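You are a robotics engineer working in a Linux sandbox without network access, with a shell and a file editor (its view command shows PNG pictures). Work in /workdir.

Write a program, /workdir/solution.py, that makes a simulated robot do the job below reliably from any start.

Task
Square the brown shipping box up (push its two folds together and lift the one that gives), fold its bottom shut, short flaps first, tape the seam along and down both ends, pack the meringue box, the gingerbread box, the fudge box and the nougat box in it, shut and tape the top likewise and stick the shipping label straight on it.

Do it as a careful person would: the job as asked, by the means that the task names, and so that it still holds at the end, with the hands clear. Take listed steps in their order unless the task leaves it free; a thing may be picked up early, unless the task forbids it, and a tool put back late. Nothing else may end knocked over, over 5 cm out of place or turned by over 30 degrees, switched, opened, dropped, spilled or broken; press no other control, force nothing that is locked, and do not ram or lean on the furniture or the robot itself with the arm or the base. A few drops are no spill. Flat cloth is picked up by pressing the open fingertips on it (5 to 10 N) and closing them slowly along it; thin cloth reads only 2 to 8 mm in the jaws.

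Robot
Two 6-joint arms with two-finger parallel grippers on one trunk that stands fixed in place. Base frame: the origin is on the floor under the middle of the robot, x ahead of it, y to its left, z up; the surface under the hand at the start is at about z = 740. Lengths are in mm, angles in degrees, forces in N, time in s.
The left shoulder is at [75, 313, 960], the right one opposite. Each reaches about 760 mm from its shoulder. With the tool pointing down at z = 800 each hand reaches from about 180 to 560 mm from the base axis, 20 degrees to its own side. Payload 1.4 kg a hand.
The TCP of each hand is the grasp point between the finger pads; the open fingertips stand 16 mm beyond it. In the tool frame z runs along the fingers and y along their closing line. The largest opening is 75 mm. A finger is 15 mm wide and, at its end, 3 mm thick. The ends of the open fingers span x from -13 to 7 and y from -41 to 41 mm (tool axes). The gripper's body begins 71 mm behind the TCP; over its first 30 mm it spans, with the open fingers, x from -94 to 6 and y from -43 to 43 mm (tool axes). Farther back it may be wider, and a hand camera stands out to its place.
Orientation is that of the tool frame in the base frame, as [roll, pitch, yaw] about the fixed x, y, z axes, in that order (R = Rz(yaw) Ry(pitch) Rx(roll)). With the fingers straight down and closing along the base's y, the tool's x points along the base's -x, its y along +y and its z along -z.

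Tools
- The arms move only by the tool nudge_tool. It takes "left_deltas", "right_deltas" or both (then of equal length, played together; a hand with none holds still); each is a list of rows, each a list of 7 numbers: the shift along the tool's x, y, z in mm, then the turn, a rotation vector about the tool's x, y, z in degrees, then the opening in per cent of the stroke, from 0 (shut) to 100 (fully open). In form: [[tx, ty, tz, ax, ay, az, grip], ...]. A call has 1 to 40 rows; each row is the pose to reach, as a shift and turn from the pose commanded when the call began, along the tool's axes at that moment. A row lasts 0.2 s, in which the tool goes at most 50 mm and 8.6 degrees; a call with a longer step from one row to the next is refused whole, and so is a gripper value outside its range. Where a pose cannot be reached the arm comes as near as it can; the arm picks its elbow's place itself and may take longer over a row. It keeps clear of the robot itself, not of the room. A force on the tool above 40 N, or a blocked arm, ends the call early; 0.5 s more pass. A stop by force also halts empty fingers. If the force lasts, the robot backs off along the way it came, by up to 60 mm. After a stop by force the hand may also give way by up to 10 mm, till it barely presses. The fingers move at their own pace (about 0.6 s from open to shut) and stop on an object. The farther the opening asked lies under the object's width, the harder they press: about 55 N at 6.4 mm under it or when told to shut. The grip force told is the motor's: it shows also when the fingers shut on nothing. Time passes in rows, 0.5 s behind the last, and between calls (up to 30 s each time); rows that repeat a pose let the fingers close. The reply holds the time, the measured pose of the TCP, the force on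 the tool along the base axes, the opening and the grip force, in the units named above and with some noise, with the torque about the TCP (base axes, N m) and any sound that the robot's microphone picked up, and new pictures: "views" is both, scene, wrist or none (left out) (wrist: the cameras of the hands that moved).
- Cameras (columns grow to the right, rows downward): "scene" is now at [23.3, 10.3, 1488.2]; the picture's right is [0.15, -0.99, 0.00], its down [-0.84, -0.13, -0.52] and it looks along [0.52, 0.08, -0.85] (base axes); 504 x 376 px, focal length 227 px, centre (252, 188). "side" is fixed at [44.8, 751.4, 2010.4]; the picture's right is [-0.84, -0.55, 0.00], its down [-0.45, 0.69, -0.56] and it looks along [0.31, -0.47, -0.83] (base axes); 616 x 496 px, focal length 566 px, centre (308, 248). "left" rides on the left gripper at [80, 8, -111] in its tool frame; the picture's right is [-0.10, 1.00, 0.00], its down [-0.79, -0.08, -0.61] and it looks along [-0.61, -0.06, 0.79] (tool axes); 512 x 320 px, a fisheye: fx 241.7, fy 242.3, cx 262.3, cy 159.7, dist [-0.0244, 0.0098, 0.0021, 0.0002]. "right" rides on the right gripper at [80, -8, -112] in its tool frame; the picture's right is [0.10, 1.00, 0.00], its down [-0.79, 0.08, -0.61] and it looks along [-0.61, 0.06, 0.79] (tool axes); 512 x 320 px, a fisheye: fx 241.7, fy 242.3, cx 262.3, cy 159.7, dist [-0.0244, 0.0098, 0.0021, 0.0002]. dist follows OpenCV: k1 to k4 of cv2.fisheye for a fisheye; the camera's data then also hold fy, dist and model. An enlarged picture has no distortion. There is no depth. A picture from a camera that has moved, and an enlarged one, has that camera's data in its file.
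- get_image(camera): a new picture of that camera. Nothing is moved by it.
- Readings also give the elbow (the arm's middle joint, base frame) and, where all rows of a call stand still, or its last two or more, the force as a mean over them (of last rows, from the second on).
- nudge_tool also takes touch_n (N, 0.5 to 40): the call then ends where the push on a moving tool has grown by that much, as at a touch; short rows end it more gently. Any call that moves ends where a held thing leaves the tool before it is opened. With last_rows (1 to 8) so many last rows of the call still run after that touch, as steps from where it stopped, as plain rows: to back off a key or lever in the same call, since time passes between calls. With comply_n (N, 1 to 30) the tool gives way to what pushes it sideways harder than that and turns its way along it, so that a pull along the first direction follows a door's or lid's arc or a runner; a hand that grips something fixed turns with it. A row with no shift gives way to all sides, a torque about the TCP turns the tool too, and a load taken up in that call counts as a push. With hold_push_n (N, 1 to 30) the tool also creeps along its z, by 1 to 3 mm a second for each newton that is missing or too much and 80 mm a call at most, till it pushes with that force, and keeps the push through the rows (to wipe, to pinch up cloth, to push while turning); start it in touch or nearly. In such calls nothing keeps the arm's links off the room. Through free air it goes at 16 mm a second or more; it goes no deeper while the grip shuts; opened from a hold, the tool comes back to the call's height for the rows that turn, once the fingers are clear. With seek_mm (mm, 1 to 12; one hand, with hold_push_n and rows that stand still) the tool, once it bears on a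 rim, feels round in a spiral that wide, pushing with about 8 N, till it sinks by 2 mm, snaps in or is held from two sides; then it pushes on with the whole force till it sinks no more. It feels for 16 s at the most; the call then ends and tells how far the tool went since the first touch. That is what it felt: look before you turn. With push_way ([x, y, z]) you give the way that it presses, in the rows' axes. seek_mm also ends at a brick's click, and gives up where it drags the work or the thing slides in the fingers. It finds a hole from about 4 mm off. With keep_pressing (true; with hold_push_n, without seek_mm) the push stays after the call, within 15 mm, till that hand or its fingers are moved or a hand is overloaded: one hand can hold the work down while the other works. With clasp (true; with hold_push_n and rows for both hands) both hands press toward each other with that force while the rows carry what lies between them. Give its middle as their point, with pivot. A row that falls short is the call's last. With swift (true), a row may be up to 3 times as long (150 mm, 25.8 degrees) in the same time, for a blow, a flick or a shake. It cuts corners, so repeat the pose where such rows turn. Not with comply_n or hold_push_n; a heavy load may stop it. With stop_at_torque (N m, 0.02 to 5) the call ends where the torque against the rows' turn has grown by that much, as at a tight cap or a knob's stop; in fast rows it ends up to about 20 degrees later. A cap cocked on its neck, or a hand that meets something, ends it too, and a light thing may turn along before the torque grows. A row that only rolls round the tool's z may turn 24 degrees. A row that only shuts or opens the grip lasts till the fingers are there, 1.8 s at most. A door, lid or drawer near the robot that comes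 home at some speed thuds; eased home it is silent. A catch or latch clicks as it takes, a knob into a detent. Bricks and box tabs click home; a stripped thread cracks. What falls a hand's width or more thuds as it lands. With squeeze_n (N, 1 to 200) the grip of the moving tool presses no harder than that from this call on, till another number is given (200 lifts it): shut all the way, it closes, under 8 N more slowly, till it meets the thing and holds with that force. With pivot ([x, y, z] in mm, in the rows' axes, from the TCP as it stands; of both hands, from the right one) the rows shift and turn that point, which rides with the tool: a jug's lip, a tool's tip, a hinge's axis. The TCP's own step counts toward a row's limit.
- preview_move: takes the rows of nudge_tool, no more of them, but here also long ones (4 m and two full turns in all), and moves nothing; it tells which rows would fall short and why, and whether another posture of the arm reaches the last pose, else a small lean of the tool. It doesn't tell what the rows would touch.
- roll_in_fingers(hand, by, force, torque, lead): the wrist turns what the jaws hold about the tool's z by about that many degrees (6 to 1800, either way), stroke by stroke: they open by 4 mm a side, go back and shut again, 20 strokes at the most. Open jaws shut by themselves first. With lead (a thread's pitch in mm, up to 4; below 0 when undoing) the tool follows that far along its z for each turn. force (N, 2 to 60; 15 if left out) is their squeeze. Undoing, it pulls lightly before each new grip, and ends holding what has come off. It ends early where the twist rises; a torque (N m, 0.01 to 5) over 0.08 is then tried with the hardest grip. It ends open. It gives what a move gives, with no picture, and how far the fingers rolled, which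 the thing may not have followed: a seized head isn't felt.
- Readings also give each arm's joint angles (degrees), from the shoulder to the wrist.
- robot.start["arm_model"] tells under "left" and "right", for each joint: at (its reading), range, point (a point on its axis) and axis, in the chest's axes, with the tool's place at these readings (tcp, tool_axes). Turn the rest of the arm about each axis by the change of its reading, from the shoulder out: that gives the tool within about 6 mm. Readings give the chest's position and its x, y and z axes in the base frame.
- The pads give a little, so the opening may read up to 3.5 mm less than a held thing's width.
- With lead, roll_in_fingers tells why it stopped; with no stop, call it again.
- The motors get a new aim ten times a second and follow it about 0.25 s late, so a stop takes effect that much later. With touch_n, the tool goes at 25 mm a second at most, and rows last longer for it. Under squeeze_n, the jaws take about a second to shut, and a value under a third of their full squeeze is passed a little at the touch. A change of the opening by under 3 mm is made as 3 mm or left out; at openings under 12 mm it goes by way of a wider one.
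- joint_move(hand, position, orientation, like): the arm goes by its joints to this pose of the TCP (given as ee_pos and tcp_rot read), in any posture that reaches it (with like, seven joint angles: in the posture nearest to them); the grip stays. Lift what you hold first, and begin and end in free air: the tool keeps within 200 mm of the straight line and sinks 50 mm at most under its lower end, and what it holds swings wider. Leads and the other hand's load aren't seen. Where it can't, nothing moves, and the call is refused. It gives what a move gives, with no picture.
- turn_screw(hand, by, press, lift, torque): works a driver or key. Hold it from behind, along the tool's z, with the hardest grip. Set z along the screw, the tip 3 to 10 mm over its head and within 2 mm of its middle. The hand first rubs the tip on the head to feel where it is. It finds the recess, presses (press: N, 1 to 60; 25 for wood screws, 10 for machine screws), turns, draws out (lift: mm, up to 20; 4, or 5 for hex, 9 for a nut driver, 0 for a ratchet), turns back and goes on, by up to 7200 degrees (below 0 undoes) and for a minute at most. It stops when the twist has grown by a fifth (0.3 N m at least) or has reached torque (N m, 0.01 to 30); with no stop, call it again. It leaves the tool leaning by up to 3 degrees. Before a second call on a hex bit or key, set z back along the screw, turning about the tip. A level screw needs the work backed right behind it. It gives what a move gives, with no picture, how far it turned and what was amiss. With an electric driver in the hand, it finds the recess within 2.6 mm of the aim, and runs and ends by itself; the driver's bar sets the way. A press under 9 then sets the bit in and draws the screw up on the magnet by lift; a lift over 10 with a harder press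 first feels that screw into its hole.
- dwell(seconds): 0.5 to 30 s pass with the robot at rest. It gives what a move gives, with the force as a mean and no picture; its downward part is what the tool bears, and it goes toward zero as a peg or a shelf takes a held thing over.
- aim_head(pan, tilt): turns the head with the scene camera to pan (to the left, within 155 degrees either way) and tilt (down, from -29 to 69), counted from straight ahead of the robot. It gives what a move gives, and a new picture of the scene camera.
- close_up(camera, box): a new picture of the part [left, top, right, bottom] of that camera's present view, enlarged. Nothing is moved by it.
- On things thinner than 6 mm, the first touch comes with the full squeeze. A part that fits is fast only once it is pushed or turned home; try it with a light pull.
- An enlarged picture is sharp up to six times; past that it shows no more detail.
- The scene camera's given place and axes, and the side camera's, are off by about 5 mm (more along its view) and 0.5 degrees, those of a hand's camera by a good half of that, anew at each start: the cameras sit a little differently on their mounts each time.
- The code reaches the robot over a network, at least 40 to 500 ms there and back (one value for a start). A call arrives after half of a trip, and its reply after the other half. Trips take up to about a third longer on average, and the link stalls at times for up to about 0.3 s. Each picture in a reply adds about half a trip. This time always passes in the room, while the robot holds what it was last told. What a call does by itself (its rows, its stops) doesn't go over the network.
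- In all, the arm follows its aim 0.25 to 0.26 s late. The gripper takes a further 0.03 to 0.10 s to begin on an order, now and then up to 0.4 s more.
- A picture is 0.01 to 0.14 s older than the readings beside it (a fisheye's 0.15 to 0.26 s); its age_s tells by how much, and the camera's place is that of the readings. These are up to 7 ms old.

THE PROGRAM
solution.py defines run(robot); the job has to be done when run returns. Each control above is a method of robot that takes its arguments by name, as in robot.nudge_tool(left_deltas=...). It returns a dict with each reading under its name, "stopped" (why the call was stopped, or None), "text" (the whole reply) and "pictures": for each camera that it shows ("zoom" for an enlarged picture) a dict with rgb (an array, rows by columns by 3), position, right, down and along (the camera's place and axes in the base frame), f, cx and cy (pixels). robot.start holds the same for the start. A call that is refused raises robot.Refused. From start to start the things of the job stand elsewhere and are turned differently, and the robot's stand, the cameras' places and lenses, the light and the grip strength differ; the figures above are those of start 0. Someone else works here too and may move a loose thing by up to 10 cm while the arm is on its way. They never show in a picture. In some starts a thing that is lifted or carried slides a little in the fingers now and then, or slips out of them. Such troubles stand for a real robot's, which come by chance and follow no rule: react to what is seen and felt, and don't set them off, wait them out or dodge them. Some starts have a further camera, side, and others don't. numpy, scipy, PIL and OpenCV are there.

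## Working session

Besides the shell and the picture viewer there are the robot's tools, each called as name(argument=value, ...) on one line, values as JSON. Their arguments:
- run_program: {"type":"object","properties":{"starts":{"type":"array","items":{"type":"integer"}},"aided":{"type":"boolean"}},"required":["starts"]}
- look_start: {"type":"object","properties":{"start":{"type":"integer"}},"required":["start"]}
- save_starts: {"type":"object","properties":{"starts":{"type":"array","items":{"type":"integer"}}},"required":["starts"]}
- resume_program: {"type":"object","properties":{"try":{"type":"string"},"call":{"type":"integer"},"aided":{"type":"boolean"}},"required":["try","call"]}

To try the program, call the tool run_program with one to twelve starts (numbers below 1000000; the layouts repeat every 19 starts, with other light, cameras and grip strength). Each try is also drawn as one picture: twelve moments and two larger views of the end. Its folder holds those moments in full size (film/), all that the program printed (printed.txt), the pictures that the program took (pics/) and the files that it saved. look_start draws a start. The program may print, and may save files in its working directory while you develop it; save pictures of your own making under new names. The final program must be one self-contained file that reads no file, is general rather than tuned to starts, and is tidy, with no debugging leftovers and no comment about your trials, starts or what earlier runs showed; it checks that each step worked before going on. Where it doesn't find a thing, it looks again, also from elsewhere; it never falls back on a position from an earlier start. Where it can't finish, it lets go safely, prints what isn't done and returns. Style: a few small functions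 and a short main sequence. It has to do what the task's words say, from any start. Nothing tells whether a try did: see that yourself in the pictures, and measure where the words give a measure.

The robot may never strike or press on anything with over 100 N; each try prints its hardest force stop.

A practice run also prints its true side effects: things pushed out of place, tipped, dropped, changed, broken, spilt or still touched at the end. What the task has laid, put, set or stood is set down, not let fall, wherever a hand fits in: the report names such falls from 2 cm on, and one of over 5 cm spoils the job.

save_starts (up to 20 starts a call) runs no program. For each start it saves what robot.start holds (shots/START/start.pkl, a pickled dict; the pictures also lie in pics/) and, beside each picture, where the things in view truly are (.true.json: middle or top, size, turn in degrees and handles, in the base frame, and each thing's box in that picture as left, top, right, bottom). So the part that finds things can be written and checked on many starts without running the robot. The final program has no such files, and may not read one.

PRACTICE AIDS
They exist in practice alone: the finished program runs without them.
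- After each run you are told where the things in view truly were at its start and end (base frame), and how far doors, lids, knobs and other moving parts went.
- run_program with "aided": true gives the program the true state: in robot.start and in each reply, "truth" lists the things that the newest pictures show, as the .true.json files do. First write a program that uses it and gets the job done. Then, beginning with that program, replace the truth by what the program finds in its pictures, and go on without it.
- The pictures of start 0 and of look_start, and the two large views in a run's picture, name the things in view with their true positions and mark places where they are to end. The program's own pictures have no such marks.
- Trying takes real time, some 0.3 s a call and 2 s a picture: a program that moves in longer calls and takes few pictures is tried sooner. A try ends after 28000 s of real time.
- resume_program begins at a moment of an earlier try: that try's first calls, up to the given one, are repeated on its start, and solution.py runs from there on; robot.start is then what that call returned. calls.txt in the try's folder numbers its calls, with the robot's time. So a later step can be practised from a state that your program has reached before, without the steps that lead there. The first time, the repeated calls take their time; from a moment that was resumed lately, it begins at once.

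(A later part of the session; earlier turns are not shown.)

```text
Trouble at 1400 s: an arm can't get there.
Trouble at 1637 s: an arm can't get there.
Trouble at 1874 s: an arm can't get there.
Trouble at 2111 s: an arm can't get there.
Trouble at 2996 s: a short flap jams.
Trouble at 3050 s: a short flap jams.
Trouble at 3104 s: a short flap jams.
Trouble at 3197 s: a short flap jams.
Trouble at 3251 s: a short flap jams.
Trouble at 3785 s: a finger has missed its flap.
The box is packed, taped and labelled.

start 390: the program ran to its end; ended at 2838 s after 1277 calls; force stops 0; side effects: none; picture: runs/117_start390/film.png
truly, at the start (base frame, mm): meringue box middle [219.0, 356.0, 761.0], turned -93.0 degrees; brown shipping box inside top [215.0, 139.0, 823.0], turned -82.0 degrees; gingerbread box middle [304.0, 461.0, 757.0], turned 7.0 degrees; fudge box middle [320.0, -429.0, 755.0], turned 58.0 degrees; nougat box middle [214.0, -408.0, 754.0], turned -58.0 degrees; shipping label middle [483.0, 347.0, 815.0], turned -99.0 degrees; brown shipping box left top flap middle [341.0, 189.0, 748.0], turned to 0.0 degrees (shut 90.0, open 0.0); brown shipping box left wall middle [254.0, 176.0, 748.0], turned to 2.0 degrees (shut 90.0, open 0.0); brown shipping box front top flap middle [349.0, 159.0, 742.0], turned to 0.0 degrees (shut 90.0, open 0.0); red tape gun middle [432.0, -269.0, 769.0], turned -4.0 degrees; brown shipping box left bottom flap middle [168.0, 163.0, 748.0], turned to 0.0 degrees (shut 90.0, open 0.0); brown shipping box front bottom flap middle [169.0, 132.0, 742.0], turned to 0.0 degrees (shut 90.0, open 0.0); label feeder middle [508.0, 343.0, 777.0], turned -99.0 degrees; short toadstool stem middle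 [298.0, -620.0, 777.0], turned -90.0 degrees; chocolate fir middle [398.0, -620.0, 795.0], turned -90.0 degrees; cake pillar middle [448.0, -620.0, 801.0], turned -90.0 degrees
truly, at the end (base frame, mm): brown shipping box middle [407.0, -75.0, 792.0], turned 154.0 degrees; meringue box middle [508.0, 16.0, 768.0], turned -27.0 degrees; brown shipping box inside top [442.0, -1.0, 748.0], turned 154.0 degrees; gingerbread box middle [458.0, -52.0, 764.0], turned -25.0 degrees; fudge box middle [364.0, -6.0, 762.0], turned 155.0 degrees; nougat box middle [408.0, 57.0, 761.0], turned 157.0 degrees; shipping label middle [461.0, 37.0, 845.0], turned -116.0 degrees; short toadstool stem middle [298.0, -620.0, 777.0], turned -90.0 degrees; chocolate fir middle [398.0, -620.0, 795.0], turned -90.0 degrees; tall toadstool stem middle [348.0, -670.0, 788.0], turned -90.0 degrees; cake pillar middle [448.0, -620.0, 801.0], turned -90.0 degrees; chocolate fir middle [398.0, -670.0, 795.0], turned -90.0 degrees; short toadstool stem middle [298.0, -720.0, 777.0], turned -90.0 degrees; cake pillar middle [448.0, -670.0, 801.0], turned -90.0 degrees; chocolate fir middle [398.0, -720.0, 795.0], turned -90.0 degrees; drying block middle [373.0, -695.0, 754.0], turned -90.0 degrees
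truly, parts that move: brown shipping box left top flap turns from 90 (shut) to 0 (open) degrees: 0 at the start, -1.9 to 127.3 on the way, 89.8 at the end; brown shipping box left wall turns from 90 (shut) to 0 (open) degrees: 2 at the start, 2 to 135 on the way, 87.9 at the end; brown shipping box front top flap turns from 90 (shut) to 0 (open) degrees: 0 at the start, -2.3 to 90.3 on the way, 89.9 at the end; brown shipping box left bottom flap turns from 90 (shut) to 0 (open) degrees: 0 at the start, 0 to 132.5 on the way, 89.7 at the end; brown shipping box front bottom flap turns from 90 (shut) to 0 (open) degrees: 0 at the start, -0.9 to 90.3 on the way, 90 at the end; brown shipping box back top flap turns from 90 (shut) to 0 (open) degrees: 0 at the start, -1.2 to 90.3 on the way, 90.1 at the end; brown shipping box right top flap turns from 90 (shut) to 0 (open) degrees: -0 at the start, -2.7 to 132.5 on the way, 89.8 at the end; brown shipping box back wall turns from 90 (shut) to 0 (open) degrees: 178 at the start, 45 to 178 on the way, 92.1 at the end
Trouble at 166 s: an arm can't get there.
Trouble at 210 s: the shipping box isn't where it was.
Trouble at 256 s: the shipping box isn't where it was.
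Trouble at 300 s: the shipping box isn't where it was.
Trouble at 345 s: the shipping box isn't where it was.
Trouble at 1364 s: an arm can't get there.
The box is packed, taped and labelled.

start 393: the program ran to its end; ended at 2371 s after 1189 calls; force stops 0; side effects: none; picture: runs/117_start393/film.png
truly, at the start (base frame, mm): brown shipping box middle [348.0, 112.0, 742.0], turned -91.0 degrees; meringue box middle [358.0, 338.0, 761.0], turned 76.0 degrees; brown shipping box inside top [303.0, 113.0, 823.0], turned -91.0 degrees; gingerbread box middle [322.0, 454.0, 757.0], turned -146.0 degrees; fudge box middle [290.0, -468.0, 755.0], turned -82.0 degrees; nougat box middle [532.0, -180.0, 754.0], turned -141.0 degrees; shipping label middle [483.0, 300.0, 815.0], turned -90.0 degrees; label feeder middle [509.0, 300.0, 777.0], turned -90.0 degrees; red tape gun middle [386.0, -304.0, 769.0], turned -2.0 degrees; brown shipping box left wall middle [348.0, 142.0, 748.0], turned to 2.0 degrees (shut 90.0, open 0.0); brown shipping box left top flap middle [435.0, 141.0, 748.0], turned to 0.0 degrees (shut 90.0, open 0.0); brown shipping box left bottom flap middle [261.0, 144.0, 748.0], turned to 0.0 degrees (shut 90.0, open 0.0); brown shipping box front top flap middle [439.0, 111.0, 742.0], turned to 0.0 degrees (shut 90.0, open 0.0); brown shipping box front bottom flap middle [256.0, 114.0, 742.0], turned to 0.0 degrees (shut 90.0, open 0.0); short toadstool stem middle [348.0, -670.0, 777.0], turned -90.0 degrees; chocolate fir middle [448.0, -670.0, 795.0], turned -90.0 degrees
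truly, at the end (base frame, mm): brown shipping box middle [406.0, -90.0, 792.0], turned 153.0 degrees; meringue box middle [504.0, -8.0, 768.0], turned -28.0 degrees; brown shipping box inside top [443.0, -17.0, 748.0], turned 153.0 degrees; gingerbread box middle [465.0, -68.0, 764.0], turned 152.0 degrees; fudge box middle [380.0, -25.0, 762.0], turned 154.0 degrees; nougat box middle [416.0, 42.0, 761.0], turned -26.0 degrees; shipping label middle [461.0, 21.0, 845.0], turned -118.0 degrees; short toadstool stem middle [348.0, -670.0, 777.0], turned -90.0 degrees; red tape gun middle [382.0, -303.0, 769.0], turned 0.0 degrees; chocolate fir middle [448.0, -670.0, 795.0], turned -90.0 degrees; tall toadstool stem middle [398.0, -720.0, 788.0], turned -90.0 degrees; cake pillar middle [498.0, -670.0, 801.0], turned -90.0 degrees; chocolate fir middle [448.0, -720.0, 795.0], turned -90.0 degrees; label feeder middle [509.0, 300.0, 777.0], turned -90.0 degrees; short toadstool stem middle [348.0, -770.0, 777.0], turned -90.0 degrees; cake pillar middle [498.0, -720.0, 801.0], turned -90.0 degrees
truly, parts that move: brown shipping box left wall turns from 90 (shut) to 0 (open) degrees: 2 at the start, 2 to 135 on the way, 88.2 at the end; brown shipping box left top flap turns from 90 (shut) to 0 (open) degrees: 0 at the start, -1.5 to 127.2 on the way, 89.9 at the end; brown shipping box left bottom flap turns from 90 (shut) to 0 (open) degrees: 0 at the start, 0 to 133.3 on the way, 89.7 at the end; brown shipping box front top flap turns from 90 (shut) to 0 (open) degrees: 0 at the start, -2.1 to 90.3 on the way, 90 at the end; brown shipping box front bottom flap turns from 90 (shut) to 0 (open) degrees: 0 at the start, -0.7 to 90.3 on the way, 90 at the end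; brown shipping box back top flap turns from 90 (shut) to 0 (open) degrees: 0 at the start, -2.4 to 90.3 on the way, 90.2 at the end; brown shipping box back wall turns from 90 (shut) to 0 (open) degrees: 178 at the start, 45 to 178 on the way, 91.8 at the end; brown shipping box right top flap turns from 90 (shut) to 0 (open) degrees: -0 at the start, -2 to 132.5 on the way, 89.9 at the end
Trouble at 1080 s: an arm can't get there.
The box is packed, taped and labelled.

start 394: the program ran to its end; ended at 2646 s after 1225 calls; force stops 0; side effects: none; picture: runs/117_start394/film.png
truly, at the start (base frame, mm): brown shipping box middle [443.0, 66.0, 742.0], turned -73.0 degrees; meringue box middle [365.0, 276.0, 761.0], turned 91.0 degrees; brown shipping box inside top [400.0, 54.0, 823.0], turned -73.0 degrees; gingerbread box middle [338.0, 400.0, 757.0], turned 29.0 degrees; fudge box middle [324.0, -403.0, 755.0], turned 34.0 degrees; nougat box middle [556.0, -466.0, 754.0], turned -89.0 degrees; shipping label middle [528.0, 296.0, 815.0], turned -108.0 degrees; brown shipping box left bottom flap middle [351.0, 70.0, 748.0], turned to 0.0 degrees (shut 90.0, open 0.0); brown shipping box front bottom flap middle [356.0, 40.0, 742.0], turned to 0.0 degrees (shut 90.0, open 0.0); brown shipping box left wall middle [435.0, 95.0, 748.0], turned to 2.0 degrees (shut 90.0, open 0.0); short toadstool stem middle [398.0, -670.0, 777.0], turned -90.0 degrees; red tape gun middle [475.0, -263.0, 769.0], turned 3.0 degrees; brown shipping box left top flap middle [518.0, 120.0, 748.0], turned to 0.0 degrees (shut 90.0, open 0.0); chocolate fir middle [498.0, -670.0, 795.0], turned -90.0 degrees; tall toadstool stem middle [448.0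, -720.0, 788.0], turned -90.0 degrees; brown shipping box front top flap middle [531.0, 92.0, 742.0], turned to 0.0 degrees (shut 90.0, open 0.0)
truly, at the end (base frame, mm): brown shipping box middle [394.0, -85.0, 792.0], turned 154.0 degrees; meringue box middle [493.0, 0.0, 768.0], turned 153.0 degrees; brown shipping box inside top [429.0, -11.0, 748.0], turned 154.0 degrees; gingerbread box middle [458.0, -67.0, 764.0], turned -26.0 degrees; fudge box middle [351.0, -17.0, 762.0], turned 155.0 degrees; nougat box middle [392.0, 46.0, 761.0], turned 155.0 degrees; shipping label middle [453.0, 27.0, 845.0], turned -116.0 degrees; short toadstool stem middle [398.0, -670.0, 777.0], turned -90.0 degrees; chocolate fir middle [498.0, -670.0, 795.0], turned -90.0 degrees; tall toadstool stem middle [448.0, -720.0, 788.0], turned -90.0 degrees; short toadstool stem middle [398.0, -770.0, 777.0], turned -90.0 degrees; chocolate fir middle [498.0, -720.0, 795.0], turned -90.0 degrees; red tape gun middle [471.0, -265.0, 769.0], turned 3.0 degrees; cake pillar middle [548.0, -670.0, 801.0], turned -90.0 degrees; label feeder middle [553.0, 288.0, 777.0], turned -108.0 degrees; drying block middle [473.0, -745.0, 754.0], turned -90.0 degrees
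truly, parts that move: brown shipping box left bottom flap turns from 90 (shut) to 0 (open) degrees: 0 at the start, 0 to 132.2 on the way, 89.7 at the end; brown shipping box front bottom flap turns from 90 (shut) to 0 (open) degrees: 0 at the start, -1.3 to 90.3 on the way, 90 at the end; brown shipping box left wall turns from 90 (shut) to 0 (open) degrees: 2 at the start, 2 to 135 on the way, 87.6 at the end; brown shipping box left top flap turns from 90 (shut) to 0 (open) degrees: 0 at the start, -1.5 to 127.2 on the way, 89.9 at the end; brown shipping box front top flap turns from 90 (shut) to 0 (open) degrees: 0 at the start, -1.5 to 90.3 on the way, 90 at the end; brown shipping box back wall turns from 90 (shut) to 0 (open) degrees: 178 at the start, 45 to 178 on the way, 92.4 at the end; brown shipping box back top flap turns from 90 (shut) to 0 (open) degrees: 0 at the start, -1.1 to 90.3 on the way, 90.2 at the end; brown shipping box back bottom flap turns from 90 (shut) to 0 (open) degrees: 0 at the start, -2.1 to 90.3 on the way, 90 at the end
Trouble at 2446 s: an arm can't get there.
The box is packed, taped and labelled.

start 395: the program ran to its end; ended at 2277 s after 1197 calls; force stops 0; side effects: none; picture: runs/117_start395/film.png
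truly, at the start (base frame, mm): brown shipping box middle [428.0, 130.0, 742.0], turned -90.0 degrees; meringue box middle [403.0, 489.0, 761.0], turned 167.0 degrees; brown shipping box inside top [383.0, 130.0, 823.0], turned -90.0 degrees; gingerbread box middle [440.0, 320.0, 757.0], turned 117.0 degrees; fudge box middle [385.0, -425.0, 755.0], turned 8.0 degrees; nougat box middle [541.0, -395.0, 754.0], turned 132.0 degrees; shipping label middle [533.0, 350.0, 815.0], turned -90.0 degrees; short toadstool stem middle [398.0, -620.0, 777.0], turned -90.0 degrees; red tape gun middle [436.0, -254.0, 769.0], turned -2.0 degrees; chocolate fir middle [498.0, -620.0, 795.0], turned -90.0 degrees; tall toadstool stem middle [448.0, -670.0, 788.0], turned -90.0 degrees; cake pillar middle [548.0, -620.0, 801.0], turned -90.0 degrees; chocolate fir middle [498.0, -670.0, 795.0], turned -90.0 degrees; short toadstool stem middle [398.0, -720.0, 777.0], turned -90.0 degrees; cake pillar middle [548.0, -670.0, 801.0], turned -90.0 degrees; drying block middle [473.0, -695.0, 754.0], turned -90.0 degrees
truly, at the end (base frame, mm): brown shipping box middle [401.0, -88.0, 792.0], turned 156.0 degrees; meringue box middle [496.0, -3.0, 768.0], turned 156.0 degrees; brown shipping box inside top [434.0, -14.0, 748.0], turned 156.0 degrees; gingerbread box middle [457.0, -54.0, 764.0], turned -29.0 degrees; fudge box middle [365.0, -21.0, 762.0], turned 156.0 degrees; nougat box middle [403.0, 45.0, 761.0], turned -21.0 degrees; shipping label middle [451.0, 25.0, 845.0], turned -114.0 degrees; short toadstool stem middle [398.0, -620.0, 777.0], turned -90.0 degrees; tall toadstool stem middle [448.0, -670.0, 788.0], turned -90.0 degrees; chocolate fir middle [498.0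, -620.0, 795.0], turned -90.0 degrees; short toadstool stem middle [398.0, -720.0, 777.0], turned -90.0 degrees; chocolate fir middle [498.0, -670.0, 795.0], turned -90.0 degrees; cake pillar middle [548.0, -620.0, 801.0], turned -90.0 degrees; label feeder middle [559.0, 350.0, 777.0], turned -90.0 degrees; drying block middle [473.0, -695.0, 754.0], turned -90.0 degrees; chocolate fir middle [498.0, -720.0, 795.0], turned -90.0 degrees
truly, parts that move: brown shipping box left wall turns from 90 (shut) to 0 (open) degrees: 2 at the start, 2 to 135 on the way, 87.6 at the end; brown shipping box front top flap turns from 90 (shut) to 0 (open) degrees: 0 at the start, -1 to 90.3 on the way, 89.9 at the end; brown shipping box left top flap turns from 90 (shut) to 0 (open) degrees: 0 at the start, -2.6 to 127.3 on the way, 90 at the end; brown shipping box back wall turns from 90 (shut) to 0 (open) degrees: 178 at the start, 45 to 178 on the way, 92.4 at the end; brown shipping box front bottom flap turns from 90 (shut) to 0 (open) degrees: 0 at the start, -2.9 to 90.3 on the way, 90 at the end; brown shipping box back top flap turns from 90 (shut) to 0 (open) degrees: 0 at the start, -1.3 to 90.3 on the way, 90.3 at the end; brown shipping box left bottom flap turns from 90 (shut) to 0 (open) degrees: 0 at the start, -0.2 to 133.5 on the way, 89.7 at the end; brown shipping box right wall turns from 90 (shut) to 0 (open) degrees: 2 at the start, 2 to 135 on the way, 87.6 at the end
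Trouble at 976 s: an arm can't get there.
Trouble at 1298 s: stopped in row 5 (left hand): the held thing left the tool; the commanded pose is now the measured one.
Trouble at 2083 s: an arm can't get there.
The box is packed, taped and labelled.

start 396: the program ran to its end; ended at 2375 s after 1218 calls; force stops 1, the hardest at 43 N; side effects: none; picture: runs/117_start396/film.png
truly, at the start (base frame, mm): meringue box middle [357.0, 404.0, 761.0], turned 170.0 degrees; brown shipping box inside top [447.0, 52.0, 823.0], turned -94.0 degrees; gingerbread box middle [291.0, 232.0, 757.0], turned 1.0 degrees; fudge box middle [309.0, -509.0, 755.0], turned -80.0 degrees; nougat box middle [460.0, -495.0, 754.0], turned 96.0 degrees; shipping label middle [483.0, 250.0, 815.0], turned -90.0 degrees; red tape gun middle [386.0, -354.0, 769.0], turned -2.0 degrees; short toadstool stem middle [348.0, -720.0, 777.0], turned -90.0 degrees; chocolate fir middle [448.0, -720.0, 795.0], turned -90.0 degrees; cake pillar middle [498.0, -720.0, 801.0], turned -90.0 degrees; tall toadstool stem middle [398.0, -770.0, 788.0], turned -90.0 degrees; chocolate fir middle [448.0, -770.0, 795.0], turned -90.0 degrees; cake pillar middle [498.0, -770.0, 801.0], turned -90.0 degrees; short toadstool stem middle [348.0, -820.0, 777.0], turned -90.0 degrees; drying block middle [423.0, -795.0, 754.0], turned -90.0 degrees; chocolate fir middle [448.0, -820.0, 795.0], turned -90.0 degrees
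truly, at the end (base frame, mm): brown shipping box middle [405.0, -86.0, 792.0], turned 156.0 degrees; meringue box middle [498.0, 1.0, 768.0], turned 154.0 degrees; brown shipping box inside top [439.0, -12.0, 748.0], turned 156.0 degrees; gingerbread box middle [463.0, -59.0, 764.0], turned -23.0 degrees; fudge box middle [372.0, -24.0, 762.0], turned 155.0 degrees; nougat box middle [408.0, 47.0, 761.0], turned -22.0 degrees; shipping label middle [458.0, 26.0, 845.0], turned -114.0 degrees; red tape gun middle [389.0, -356.0, 769.0], turned -1.0 degrees; short toadstool stem middle [348.0, -720.0, 777.0], turned -90.0 degrees; chocolate fir middle [448.0, -720.0, 795.0], turned -90.0 degrees; tall toadstool stem middle [398.0, -770.0, 788.0], turned -90.0 degrees; cake pillar middle [498.0, -720.0, 801.0], turned -90.0 degrees; chocolate fir middle [448.0, -770.0, 795.0], turned -90.0 degrees; label feeder middle [509.0, 250.0, 777.0], turned -90.0 degrees; short toadstool stem middle [348.0, -820.0, 777.0], turned -90.0 degrees; cake pillar middle [498.0, -770.0, 801.0], turned -90.0 degrees
truly, parts that move: brown shipping box left bottom flap turns from 90 (shut) to 0 (open) degrees: 0 at the start, -0.2 to 133.1 on the way, 89.7 at the end; brown shipping box left wall turns from 90 (shut) to 0 (open) degrees: 2 at the start, 2 to 135 on the way, 89.5 at the end; brown shipping box front bottom flap turns from 90 (shut) to 0 (open) degrees: 0 at the start, -4.4 to 90.3 on the way, 90 at the end; brown shipping box left top flap turns from 90 (shut) to 0 (open) degrees: 0 at the start, -4.3 to 127.2 on the way, 89.9 at the end; brown shipping box front top flap turns from 90 (shut) to 0 (open) degrees: 0 at the start, -8.1 to 90.3 on the way, 89.9 at the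 end; brown shipping box back bottom flap turns from 90 (shut) to 0 (open) degrees: 0 at the start, -2.2 to 90.3 on the way, 90 at the end; brown shipping box back wall turns from 90 (shut) to 0 (open) degrees: 178 at the start, 45 to 178 on the way, 90.5 at the end; brown shipping box right bottom flap turns from 90 (shut) to 0 (open) degrees: -0 at the start, -0 to 130.5 on the way, 89.7 at the end
Trouble at 1382 s: stopped in row 2 (left hand): the force on the tool passed its limit at 43 N (the readings are from after the stop); the commanded pose is now the measured one.
The box is packed, taped and labelled.

start 398: the program ran to its end; ended at 2397 s after 1183 calls; force stops 0; side effects: none; picture: runs/117_start398/film.png
truly, at the start (base frame, mm): brown shipping box middle [378.0, 130.0, 742.0], turned -90.0 degrees; meringue box middle [360.0, 316.0, 761.0], turned -17.0 degrees; brown shipping box inside top [333.0, 130.0, 823.0], turned -90.0 degrees; gingerbread box middle [334.0, 450.0, 757.0], turned -92.0 degrees; fudge box middle [404.0, -428.0, 755.0], turned 12.0 degrees; nougat box middle [296.0, -411.0, 754.0], turned -64.0 degrees; shipping label middle [483.0, 350.0, 815.0], turned -90.0 degrees; brown shipping box left wall middle [378.0, 160.0, 748.0], turned to 2.0 degrees (shut 90.0, open 0.0); label feeder middle [509.0, 350.0, 777.0], turned -90.0 degrees; brown shipping box left bottom flap middle [291.0, 160.0, 748.0], turned to 0.0 degrees (shut 90.0, open 0.0); brown shipping box left top flap middle [466.0, 160.0, 748.0], turned to 0.0 degrees (shut 90.0, open 0.0); red tape gun middle [386.0, -254.0, 769.0], turned -2.0 degrees; brown shipping box front bottom flap middle [287.0, 130.0, 742.0], turned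 to 0.0 degrees (shut 90.0, open 0.0); brown shipping box front top flap middle [469.0, 130.0, 742.0], turned to 0.0 degrees (shut 90.0, open 0.0); short toadstool stem middle [348.0, -620.0, 777.0], turned -90.0 degrees; chocolate fir middle [448.0, -620.0, 795.0], turned -90.0 degrees
truly, at the end (base frame, mm): brown shipping box middle [405.0, -79.0, 792.0], turned 154.0 degrees; meringue box middle [507.0, 3.0, 768.0], turned -25.0 degrees; brown shipping box inside top [441.0, -6.0, 748.0], turned 154.0 degrees; gingerbread box middle [470.0, -63.0, 764.0], turned 152.0 degrees; fudge box middle [367.0, -6.0, 762.0], turned 154.0 degrees; nougat box middle [409.0, 54.0, 761.0], turned 154.0 degrees; shipping label middle [461.0, 30.0, 845.0], turned -116.0 degrees; short toadstool stem middle [348.0, -620.0, 777.0], turned -90.0 degrees; chocolate fir middle [448.0, -620.0, 795.0], turned -90.0 degrees; tall toadstool stem middle [398.0, -670.0, 788.0], turned -90.0 degrees; chocolate fir middle [448.0, -670.0, 795.0], turned -90.0 degrees; cake pillar middle [498.0, -620.0, 801.0], turned -90.0 degrees; short toadstool stem middle [348.0, -720.0, 777.0], turned -90.0 degrees; red tape gun middle [389.0, -245.0, 769.0], turned 0.0 degrees; label feeder middle [509.0, 350.0, 777.0], turned -90.0 degrees; cake pillar middle [498.0, -670.0, 801.0], turned -90.0 degrees
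truly, parts that move: brown shipping box left wall turns from 90 (shut) to 0 (open) degrees: 2 at the start, 2 to 135 on the way, 87.9 at the end; brown shipping box left bottom flap turns from 90 (shut) to 0 (open) degrees: 0 at the start, -0.3 to 133.1 on the way, 89.7 at the end; brown shipping box left top flap turns from 90 (shut) to 0 (open) degrees: 0 at the start, -1.5 to 127.3 on the way, 89.9 at the end; brown shipping box front bottom flap turns from 90 (shut) to 0 (open) degrees: 0 at the start, -1.4 to 90.3 on the way, 90 at the end; brown shipping box front top flap turns from 90 (shut) to 0 (open) degrees: 0 at the start, -2.8 to 90.3 on the way, 89.9 at the end; brown shipping box back top flap turns from 90 (shut) to 0 (open) degrees: 0 at the start, -2.5 to 90.3 on the way, 90.2 at the end; brown shipping box back wall turns from 90 (shut) to 0 (open) degrees: 178 at the start, 45 to 178 on the way, 92.1 at the end; brown shipping box right top flap turns from 90 (shut) to 0 (open) degrees: -0 at the start, -1.7 to 132.6 on the way, 89.9 at the end
The box is packed, taped and labelled.
```

```bash
cd /workdir; ls runs/117_start387 runs/117_start387/film; ls runs/117_start387/pics | wc -l; ls -l --time-style=+%H:%M runs/117_start*/film.png; cat /tmp/f1.py; head -5 runs/117_start387/calls.txt
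```

```text
runs/117_start387:
calls.txt
film
film.png
pics
printed.txt
solution.py

runs/117_start387/film:
00_0s.png
01_82s.png
02_184s.png
03_462s.png
04_797s.png
05_1104s.png
06_1505s.png
07_2055s.png
08_2662s.png
09_3274s.png
10_3823s.png
11_4282s.png
338
-rw-r--r-- 1 agent agent 1302189 00:00 runs/117_start380/film.png
-rw-r--r-- 1 agent agent 1246387 00:00 runs/117_start382/film.png
-rw-r--r-- 1 agent agent 1251233 00:00 runs/117_start384/film.png
-rw-r--r-- 1 agent agent 1298030 00:00 runs/117_start385/film.png
-rw-r--r-- 1 agent agent 1344180 00:00 runs/117_start386/film.png
-rw-r--r-- 1 agent agent 1346174 00:00 runs/117_start387/film.png
-rw-r--r-- 1 agent agent 1232735 00:00 runs/117_start390/film.png
-rw-r--r-- 1 agent agent 1305207 00:00 runs/117_start393/film.png
-rw-r--r-- 1 agent agent 1289110 00:00 runs/117_start394/film.png
-rw-r--r-- 1 agent agent 1320147 00:00 runs/117_start395/film.png
-rw-r--r-- 1 agent agent 1249072 00:00 runs/117_start396/film.png
-rw-r--r-- 1 agent agent 1307365 00:00 runs/117_start398/film.png
import cv2,glob,numpy as np
ims=[]
for d in sorted(glob.glob('/workdir/runs/116_*')):
    if '196' in d or '197' in d: continue
    z=sorted(glob.glob(d+'/pics/*_zoom.png'),key=lambda f:int(f.split('/')[-1].split('_')[0]))
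    im=cv2.imread(z[-2]);h,w=im.shape[:2];im=im[int(h*.2):int(h*.9),int(w*.2):int(w*.8)];im=cv2.resize(im,(400,350));cv2.putText(im,d[-3:],(4,22),0,.7,(0,255,255),2);ims.append(im)
cv2.imwrite('/workdir/view/a.png',np.vstack([np.hstack(ims[:5]),np.hstack(ims[5:10])]))
1 0.9 s joint_move
2 1.9 s joint_move
3 4.4 s nudge_tool
4 5.8 s aim_head
5 6.1 s close_up
```

View /workdir/runs/117_start386/film.png

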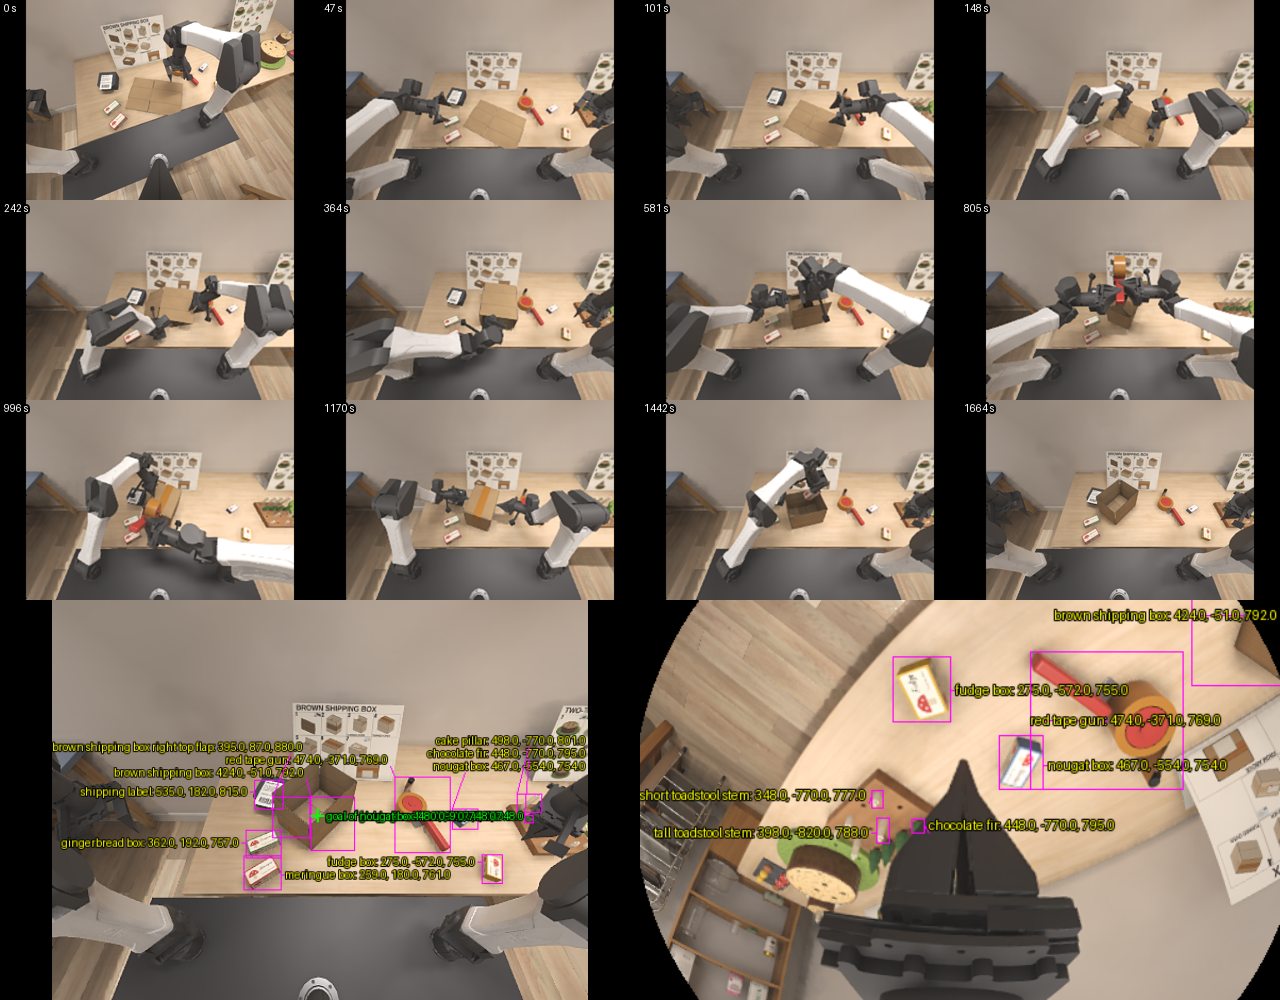

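```bash
cd /workdir && awk '$2>1290' runs/117_start386/calls.txt | awk '{printf "%s:%s:%s ", $1,int($2),substr($4,1,2)} END{print ""}'; ls runs/117_start386/pics/*.png | tail -45 | xargs -n1 basename | tr '\n' ' '; cat > /tmp/f2.py <<'EOF'
import cv2,glob,numpy as np,sys
# f2.py start t0 t1 cols width
d='/workdir/runs/117_start'+sys.argv[1];t0,t1=map(float,sys.argv[2:4]);cols=int(sys.argv[4]);W=int(sys.argv[5])
calls=[l.split() for l in open(d+'/calls.txt')]
z=sorted(glob.glob(d+'/pics/*_zoom.png'),key=lambda f:int(f.split('/')[-1].split('_')[0]))
cu=[c for c in calls if c[3]=='close_up'];print(len(z),len(cu))
ims=[]
for f,c in zip(z,cu):
    if t0<=float(c[1])<=t1:
        im=cv2.resize(cv2.imread(f),(W,W*3//4),interpolation=cv2.INTER_AREA);cv2.putText(im,'#%s %.0fs'%(c[0],float(c[1])),(4,18),0,.55,(0,255,255),2);ims.append(im)
while len(ims)%cols: ims.append(0*ims[0])
cv2.imwrite('/workdir/view/'+(sys.argv[6] if len(sys.argv)>6 else 'a')+'.png',np.vstack([np.hstack(ims[i:i+cols]) for i in range(0,len(ims),cols)]))
EOF
python3 /tmp/f2.py 386 1290 1670 6 280 a
cat > /tmp/f1.py <<'EOF'
import cv2,glob,numpy as np
ims=[]
for d in sorted(glob.glob('/workdir/runs/117_*')):
    z=sorted(glob.glob(d+'/pics/*_zoom.png'),key=lambda f:int(f.split('/')[-1].split('_')[0]))
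    im=cv2.imread(z[-2]);h,w=im.shape[:2];im=im[int(h*.2):int(h*.9),int(w*.2):int(w*.8)];im=cv2.resize(im,(400,350));cv2.putText(im,d[-3:],(4,22),0,.7,(0,255,255),2);ims.append(im)
cv2.imwrite('/workdir/view/b.png',np.vstack([np.hstack(ims[i:i+4]) for i in (0,4,8)]))
EOF
python3 /tmp/f1.py
```

```text
656:1297:nu 657:1298:nu 658:1300:nu 659:1301:nu 660:1303:nu 661:1304:nu 662:1305:nu 663:1307:nu 664:1309:nu 665:1313:nu 666:1313:cl 667:1315:cl 668:1319:nu 669:1322:nu 670:1324:dw 671:1324:cl 672:1326:nu 673:1327:nu 674:1328:nu 675:1329:nu 676:1331:nu 677:1332:nu 678:1335:nu 679:1336:dw 680:1339:nu 681:1344:nu 682:1345:dw 683:1345:cl 684:1348:nu 685:1349:nu 686:1350:nu 687:1351:nu 688:1355:nu 689:1359:nu 690:1364:nu 691:1366:nu 692:1367:nu 693:1370:nu 694:1371:nu 695:1374:nu 696:1378:nu 697:1378:cl 698:1380:cl 699:1383:nu 700:1387:nu 701:1389:dw 702:1389:cl 703:1391:nu 704:1392:nu 705:1393:nu 706:1394:nu 707:1395:nu 708:1397:nu 709:1398:nu 710:1401:nu 711:1402:dw 712:1404:nu 713:1409:nu 714:1410:dw 715:1410:cl 716:1413:nu 717:1414:nu 718:1415:nu 719:1416:nu 720:1418:nu 721:1419:nu 722:1422:nu 723:1424:nu 724:1425:nu 725:1426:nu 726:1427:nu 727:1429:nu 728:1430:nu 729:1431:nu 730:1433:nu 731:1435:nu 732:1437:nu 733:1438:nu 734:1442:nu 735:1447:nu 736:1451:nu 737:1453:nu 738:1454:nu 739:1455:nu 740:1456:nu 741:1457:nu 742:1459:nu 743:1461:nu 744:1463:nu 745:1465:nu 746:1469:nu 747:1469:cl 748:1470:cl 749:1471:cl 750:1476:nu 751:1480:nu 752:1481:nu 753:1483:nu 754:1484:nu 755:1489:nu 756:1489:cl 757:1493:nu 758:1497:nu 759:1498:nu 760:1500:nu 761:1501:nu 762:1506:nu 763:1506:cl 764:1511:nu 765:1515:nu 766:1516:nu 767:1517:nu 768:1518:nu 769:1520:nu 770:1521:nu 771:1526:nu 772:1526:cl 773:1531:nu 774:1535:nu 775:1536:nu 776:1537:nu 777:1538:nu 778:1539:nu 779:1540:nu 780:1543:nu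 781:1544:nu 782:1545:nu 783:1546:nu 784:1547:nu 785:1549:nu 786:1557:nu 787:1560:nu 788:1562:nu 789:1563:nu 790:1565:nu 791:1566:nu 792:1568:nu 793:1569:nu 794:1574:nu 795:1574:cl 796:1576:cl 797:1579:nu 798:1583:nu 799:1585:dw 800:1585:cl 801:1587:nu 802:1588:nu 803:1589:nu 804:1591:nu 805:1592:nu 806:1593:nu 807:1596:nu 808:1597:dw 809:1600:nu 810:1604:nu 811:1606:dw 812:1606:cl 813:1608:nu 814:1609:nu 815:1610:nu 816:1611:nu 817:1612:nu 818:1614:nu 819:1615:nu 820:1618:nu 821:1619:nu 822:1620:nu 823:1621:nu 824:1623:nu 825:1624:nu 826:1625:nu 827:1627:nu 828:1628:nu 829:1629:nu 830:1630:nu 831:1632:nu 832:1633:nu 833:1634:nu 834:1635:nu 835:1636:nu 836:1640:nu 837:1644:nu 838:1649:nu 839:1651:nu 840:1652:nu 841:1653:nu 842:1655:nu 843:1657:nu 844:1659:nu 845:1663:nu 
326_zoom.png 375_zoom.png 376_zoom.png 377_zoom.png 381_zoom.png 397_zoom.png 399_zoom.png 420_zoom.png 441_zoom.png 448_zoom.png 457_zoom.png 571_zoom.png 572_zoom.png 575_zoom.png 577_zoom.png 595_zoom.png 609_zoom.png 625_zoom.png 626_zoom.png 627_zoom.png 632_zoom.png 652_zoom.png 671_zoom.png 695_zoom.png 696_zoom.png 697_zoom.png 698_zoom.png 722_zoom.png 723_zoom.png 727_zoom.png 739_zoom.png 754_zoom.png 755_zoom.png 759_zoom.png 772_zoom.png 805_zoom.png 806_zoom.png 807_zoom.png 814_zoom.png 821_zoom.png 831_zoom.png 854_zoom.png 855_zoom.png 859_zoom.png 872_zoom.png 89 89
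```

View /workdir/view/a.png

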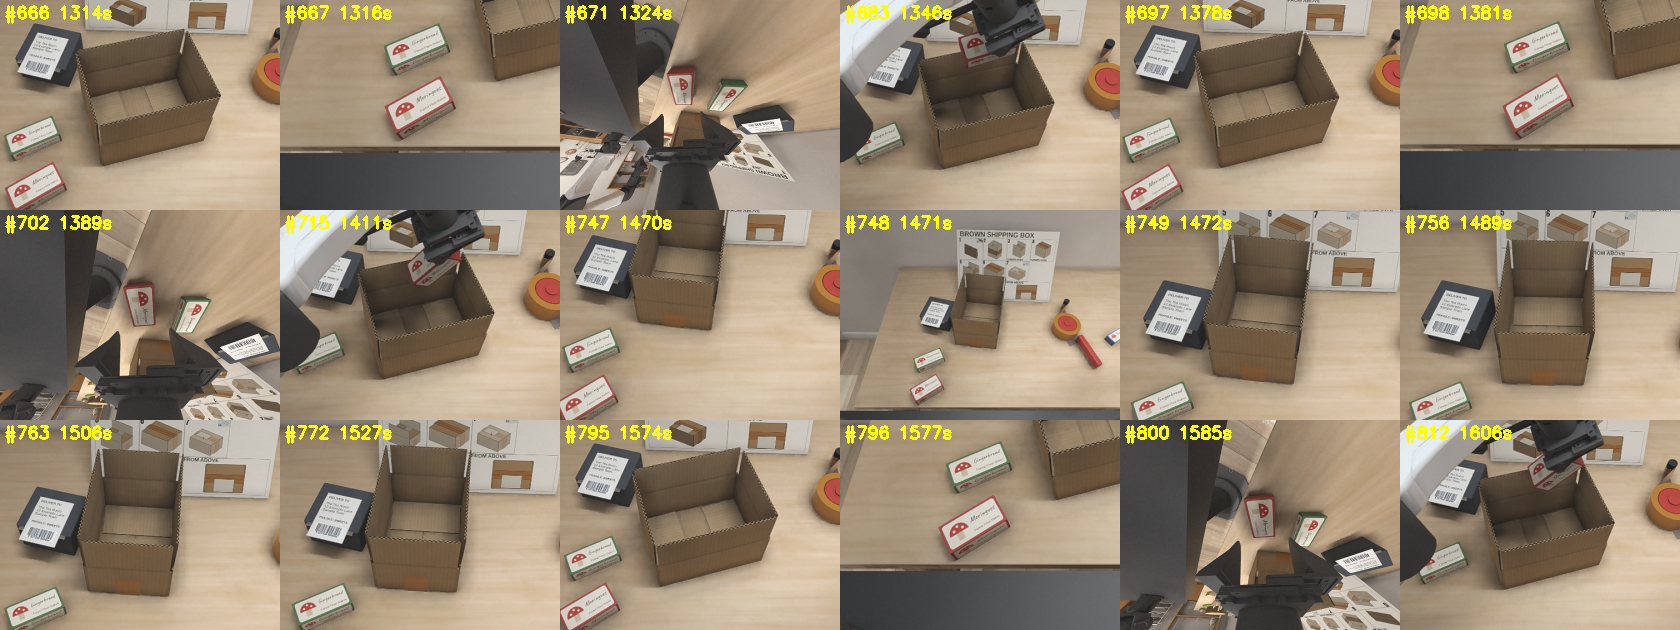

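View /workdir/view/b.png

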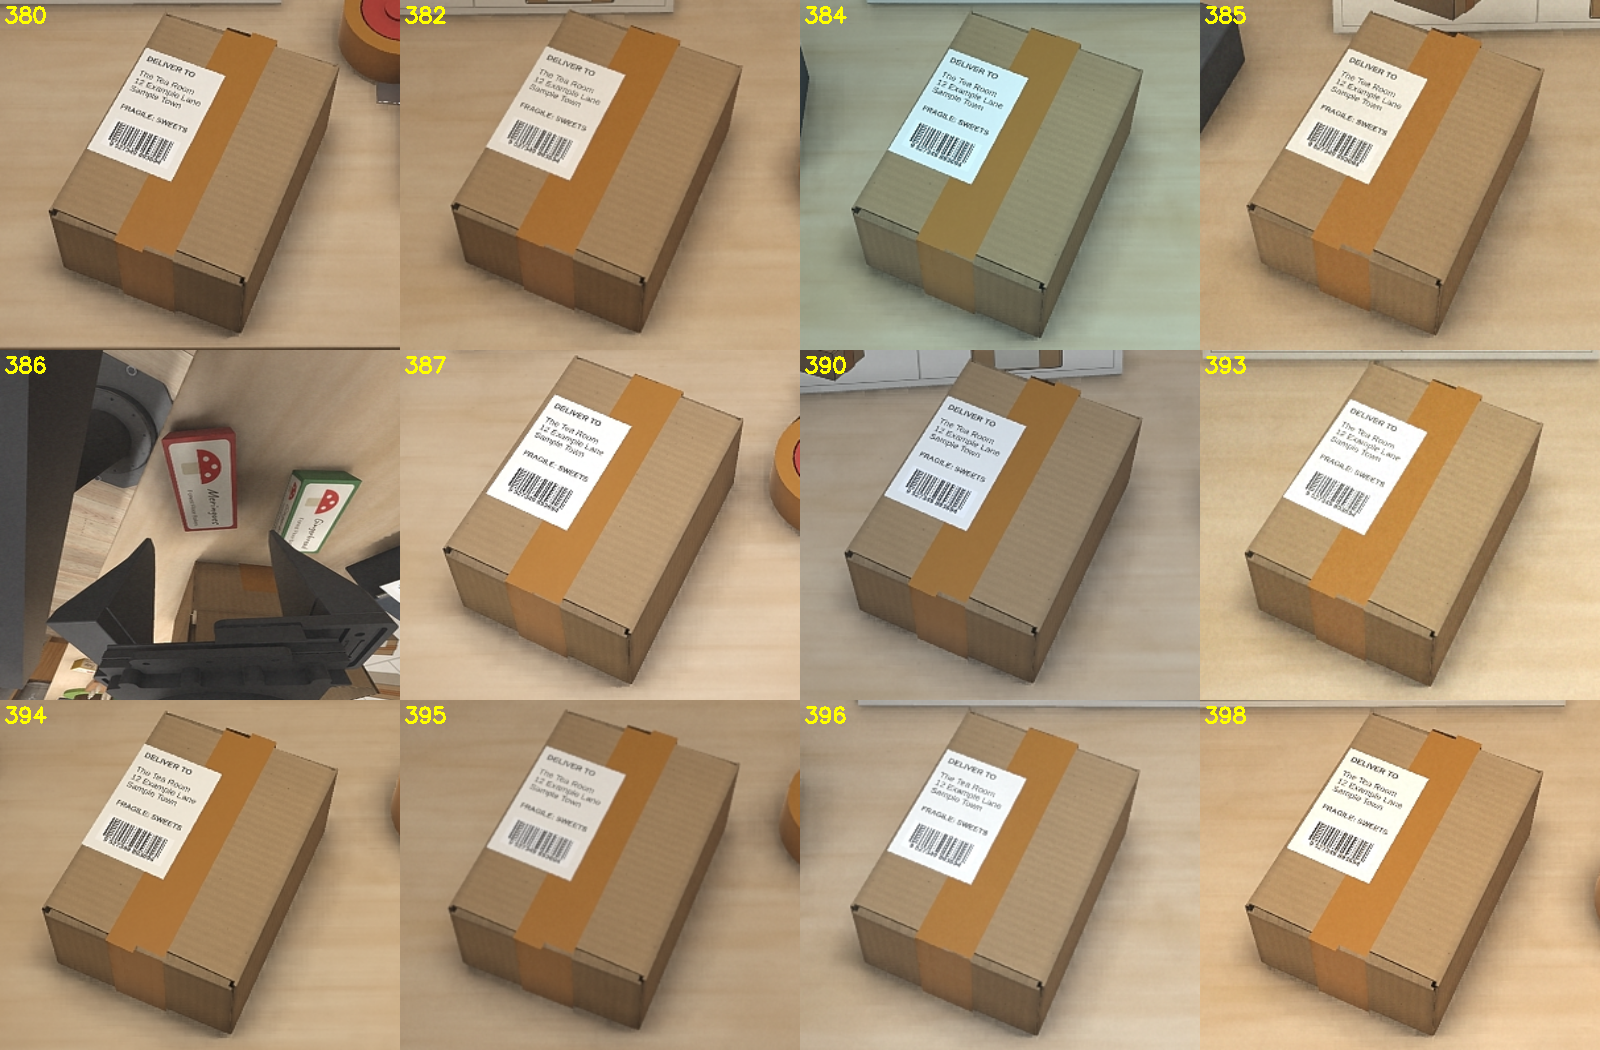

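```bash
cd /workdir && python3 /tmp/f2.py 387 1100 2400 8 220 a; python3 /tmp/f2.py 387 2900 3400 6 280 b; python3 /tmp/f2.py 390 140 420 5 330 c; python3 - <<'EOF'
import cv2,numpy as np
d='/workdir/runs/117_start386/pics/'
ims=[cv2.resize(cv2.imread(d+f'{n}_zoom.png'),(560,420)) for n in (739,772,872)]
f=cv2.resize(cv2.imread('/workdir/runs/117_start386/film/10_1442s.png'),(560,420))
cv2.imwrite('/workdir/view/d.png',np.vstack([np.hstack(ims[:2]),np.hstack([f,ims[2]])]))
EOF
awk '$2>1160 && $2<1640' runs/117_start387/calls.txt | awk '{printf "%s:%s:%s ", $1,int($2),substr($4,1,2)} END{print ""}'
```

```text
164 164
164 164
127 127
499:1160:nu 500:1162:dw 501:1164:nu 502:1164:cl 503:1170:nu 504:1171:nu 505:1175:nu 506:1179:nu 507:1182:nu 508:1186:nu 509:1186:cl 510:1194:nu 511:1195:dw 512:1195:cl 513:1201:nu 514:1203:nu 515:1207:nu 516:1209:dw 517:1209:cl 518:1212:nu 519:1213:nu 520:1214:nu 521:1216:nu 522:1218:nu 523:1221:nu 524:1222:dw 525:1224:nu 526:1224:cl 527:1229:nu 528:1230:nu 529:1231:nu 530:1233:nu 531:1234:nu 532:1236:nu 533:1237:nu 534:1239:nu 535:1240:nu 536:1242:nu 537:1244:nu 538:1245:nu 539:1247:nu 540:1248:nu 541:1250:nu 542:1252:nu 543:1253:nu 544:1255:nu 545:1257:nu 546:1258:nu 547:1260:nu 548:1261:nu 549:1264:nu 550:1265:nu 551:1267:nu 552:1268:nu 553:1269:nu 554:1270:nu 555:1273:nu 556:1274:nu 557:1275:nu 558:1276:nu 559:1277:nu 560:1279:nu 561:1281:nu 562:1282:nu 563:1284:nu 564:1285:nu 565:1287:nu 566:1289:nu 567:1291:nu 568:1293:nu 569:1295:nu 570:1297:nu 571:1302:nu 572:1306:nu 573:1308:nu 574:1309:nu 575:1311:nu 576:1313:nu 577:1315:nu 578:1316:nu 579:1318:nu 580:1320:nu 581:1321:nu 582:1323:nu 583:1325:nu 584:1327:nu 585:1330:nu 586:1331:nu 587:1333:nu 588:1334:nu 589:1335:nu 590:1337:nu 591:1339:nu 592:1341:nu 593:1343:nu 594:1345:nu 595:1347:nu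 596:1349:nu 597:1351:nu 598:1352:nu 599:1355:nu 600:1356:nu 601:1358:nu 602:1360:nu 603:1361:nu 604:1362:nu 605:1363:nu 606:1364:nu 607:1366:nu 608:1368:nu 609:1369:nu 610:1371:nu 611:1372:nu 612:1374:nu 613:1376:nu 614:1377:nu 615:1379:nu 616:1380:nu 617:1382:nu 618:1384:nu 619:1385:nu 620:1387:nu 621:1389:nu 622:1390:nu 623:1392:nu 624:1393:nu 625:1398:nu 626:1399:jo 627:1404:nu 628:1405:nu 629:1408:nu 630:1412:nu 631:1415:nu 632:1420:nu 633:1420:cl 634:1427:nu 635:1429:dw 636:1429:cl 637:1434:nu 638:1436:nu 639:1441:nu 640:1442:dw 641:1442:cl 642:1447:nu 643:1448:nu 644:1449:nu 645:1450:nu 646:1452:nu 647:1454:nu 648:1456:nu 649:1458:dw 650:1459:nu 651:1459:cl 652:1464:nu 653:1466:nu 654:1468:nu 655:1469:nu 656:1471:nu 657:1472:nu 658:1474:nu 659:1475:nu 660:1477:nu 661:1479:nu 662:1480:nu 663:1482:nu 664:1483:nu 665:1485:nu 666:1487:nu 667:1488:nu 668:1490:nu 669:1491:nu 670:1493:nu 671:1495:nu 672:1496:nu 673:1498:nu 674:1500:nu 675:1502:nu 676:1504:nu 677:1505:nu 678:1506:nu 679:1507:nu 680:1509:nu 681:1511:nu 682:1512:nu 683:1513:nu 684:1514:nu 685:1516:nu 686:1517:nu 687:1519:nu 688:1520:nu 689:1522:nu 690:1524:nu 691:1526:nu 692:1528:nu 693:1530:nu 694:1532:nu 695:1534:nu 696:1539:nu 697:1543:nu 698:1545:nu 699:1546:nu 700:1548:nu 701:1550:nu 702:1551:nu 703:1553:nu 704:1555:nu 705:1556:nu 706:1558:nu 707:1560:nu 708:1561:nu 709:1563:nu 710:1567:nu 711:1568:nu 712:1569:nu 713:1570:nu 714:1572:nu 715:1574:nu 716:1576:nu 717:1578:nu 718:1579:nu 719:1581:nu 720:1584:nu 721:1585:nu 722:1587:nu 723:1589:nu 724:1591:nu 725:1593:nu 726:1594:nu 727:1595:nu 728:1596:nu 729:1598:nu 730:1600:nu 731:1601:nu 732:1602:nu 733:1604:nu 734:1606:nu 735:1607:nu 736:1609:nu 737:1610:nu 738:1612:nu 739:1614:nu 740:1615:nu 741:1617:nu 742:1619:nu 743:1620:nu 744:1622:nu 745:1623:nu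 746:1625:nu 747:1627:nu 748:1628:nu 749:1630:nu 750:1635:nu 751:1636:jo 
```

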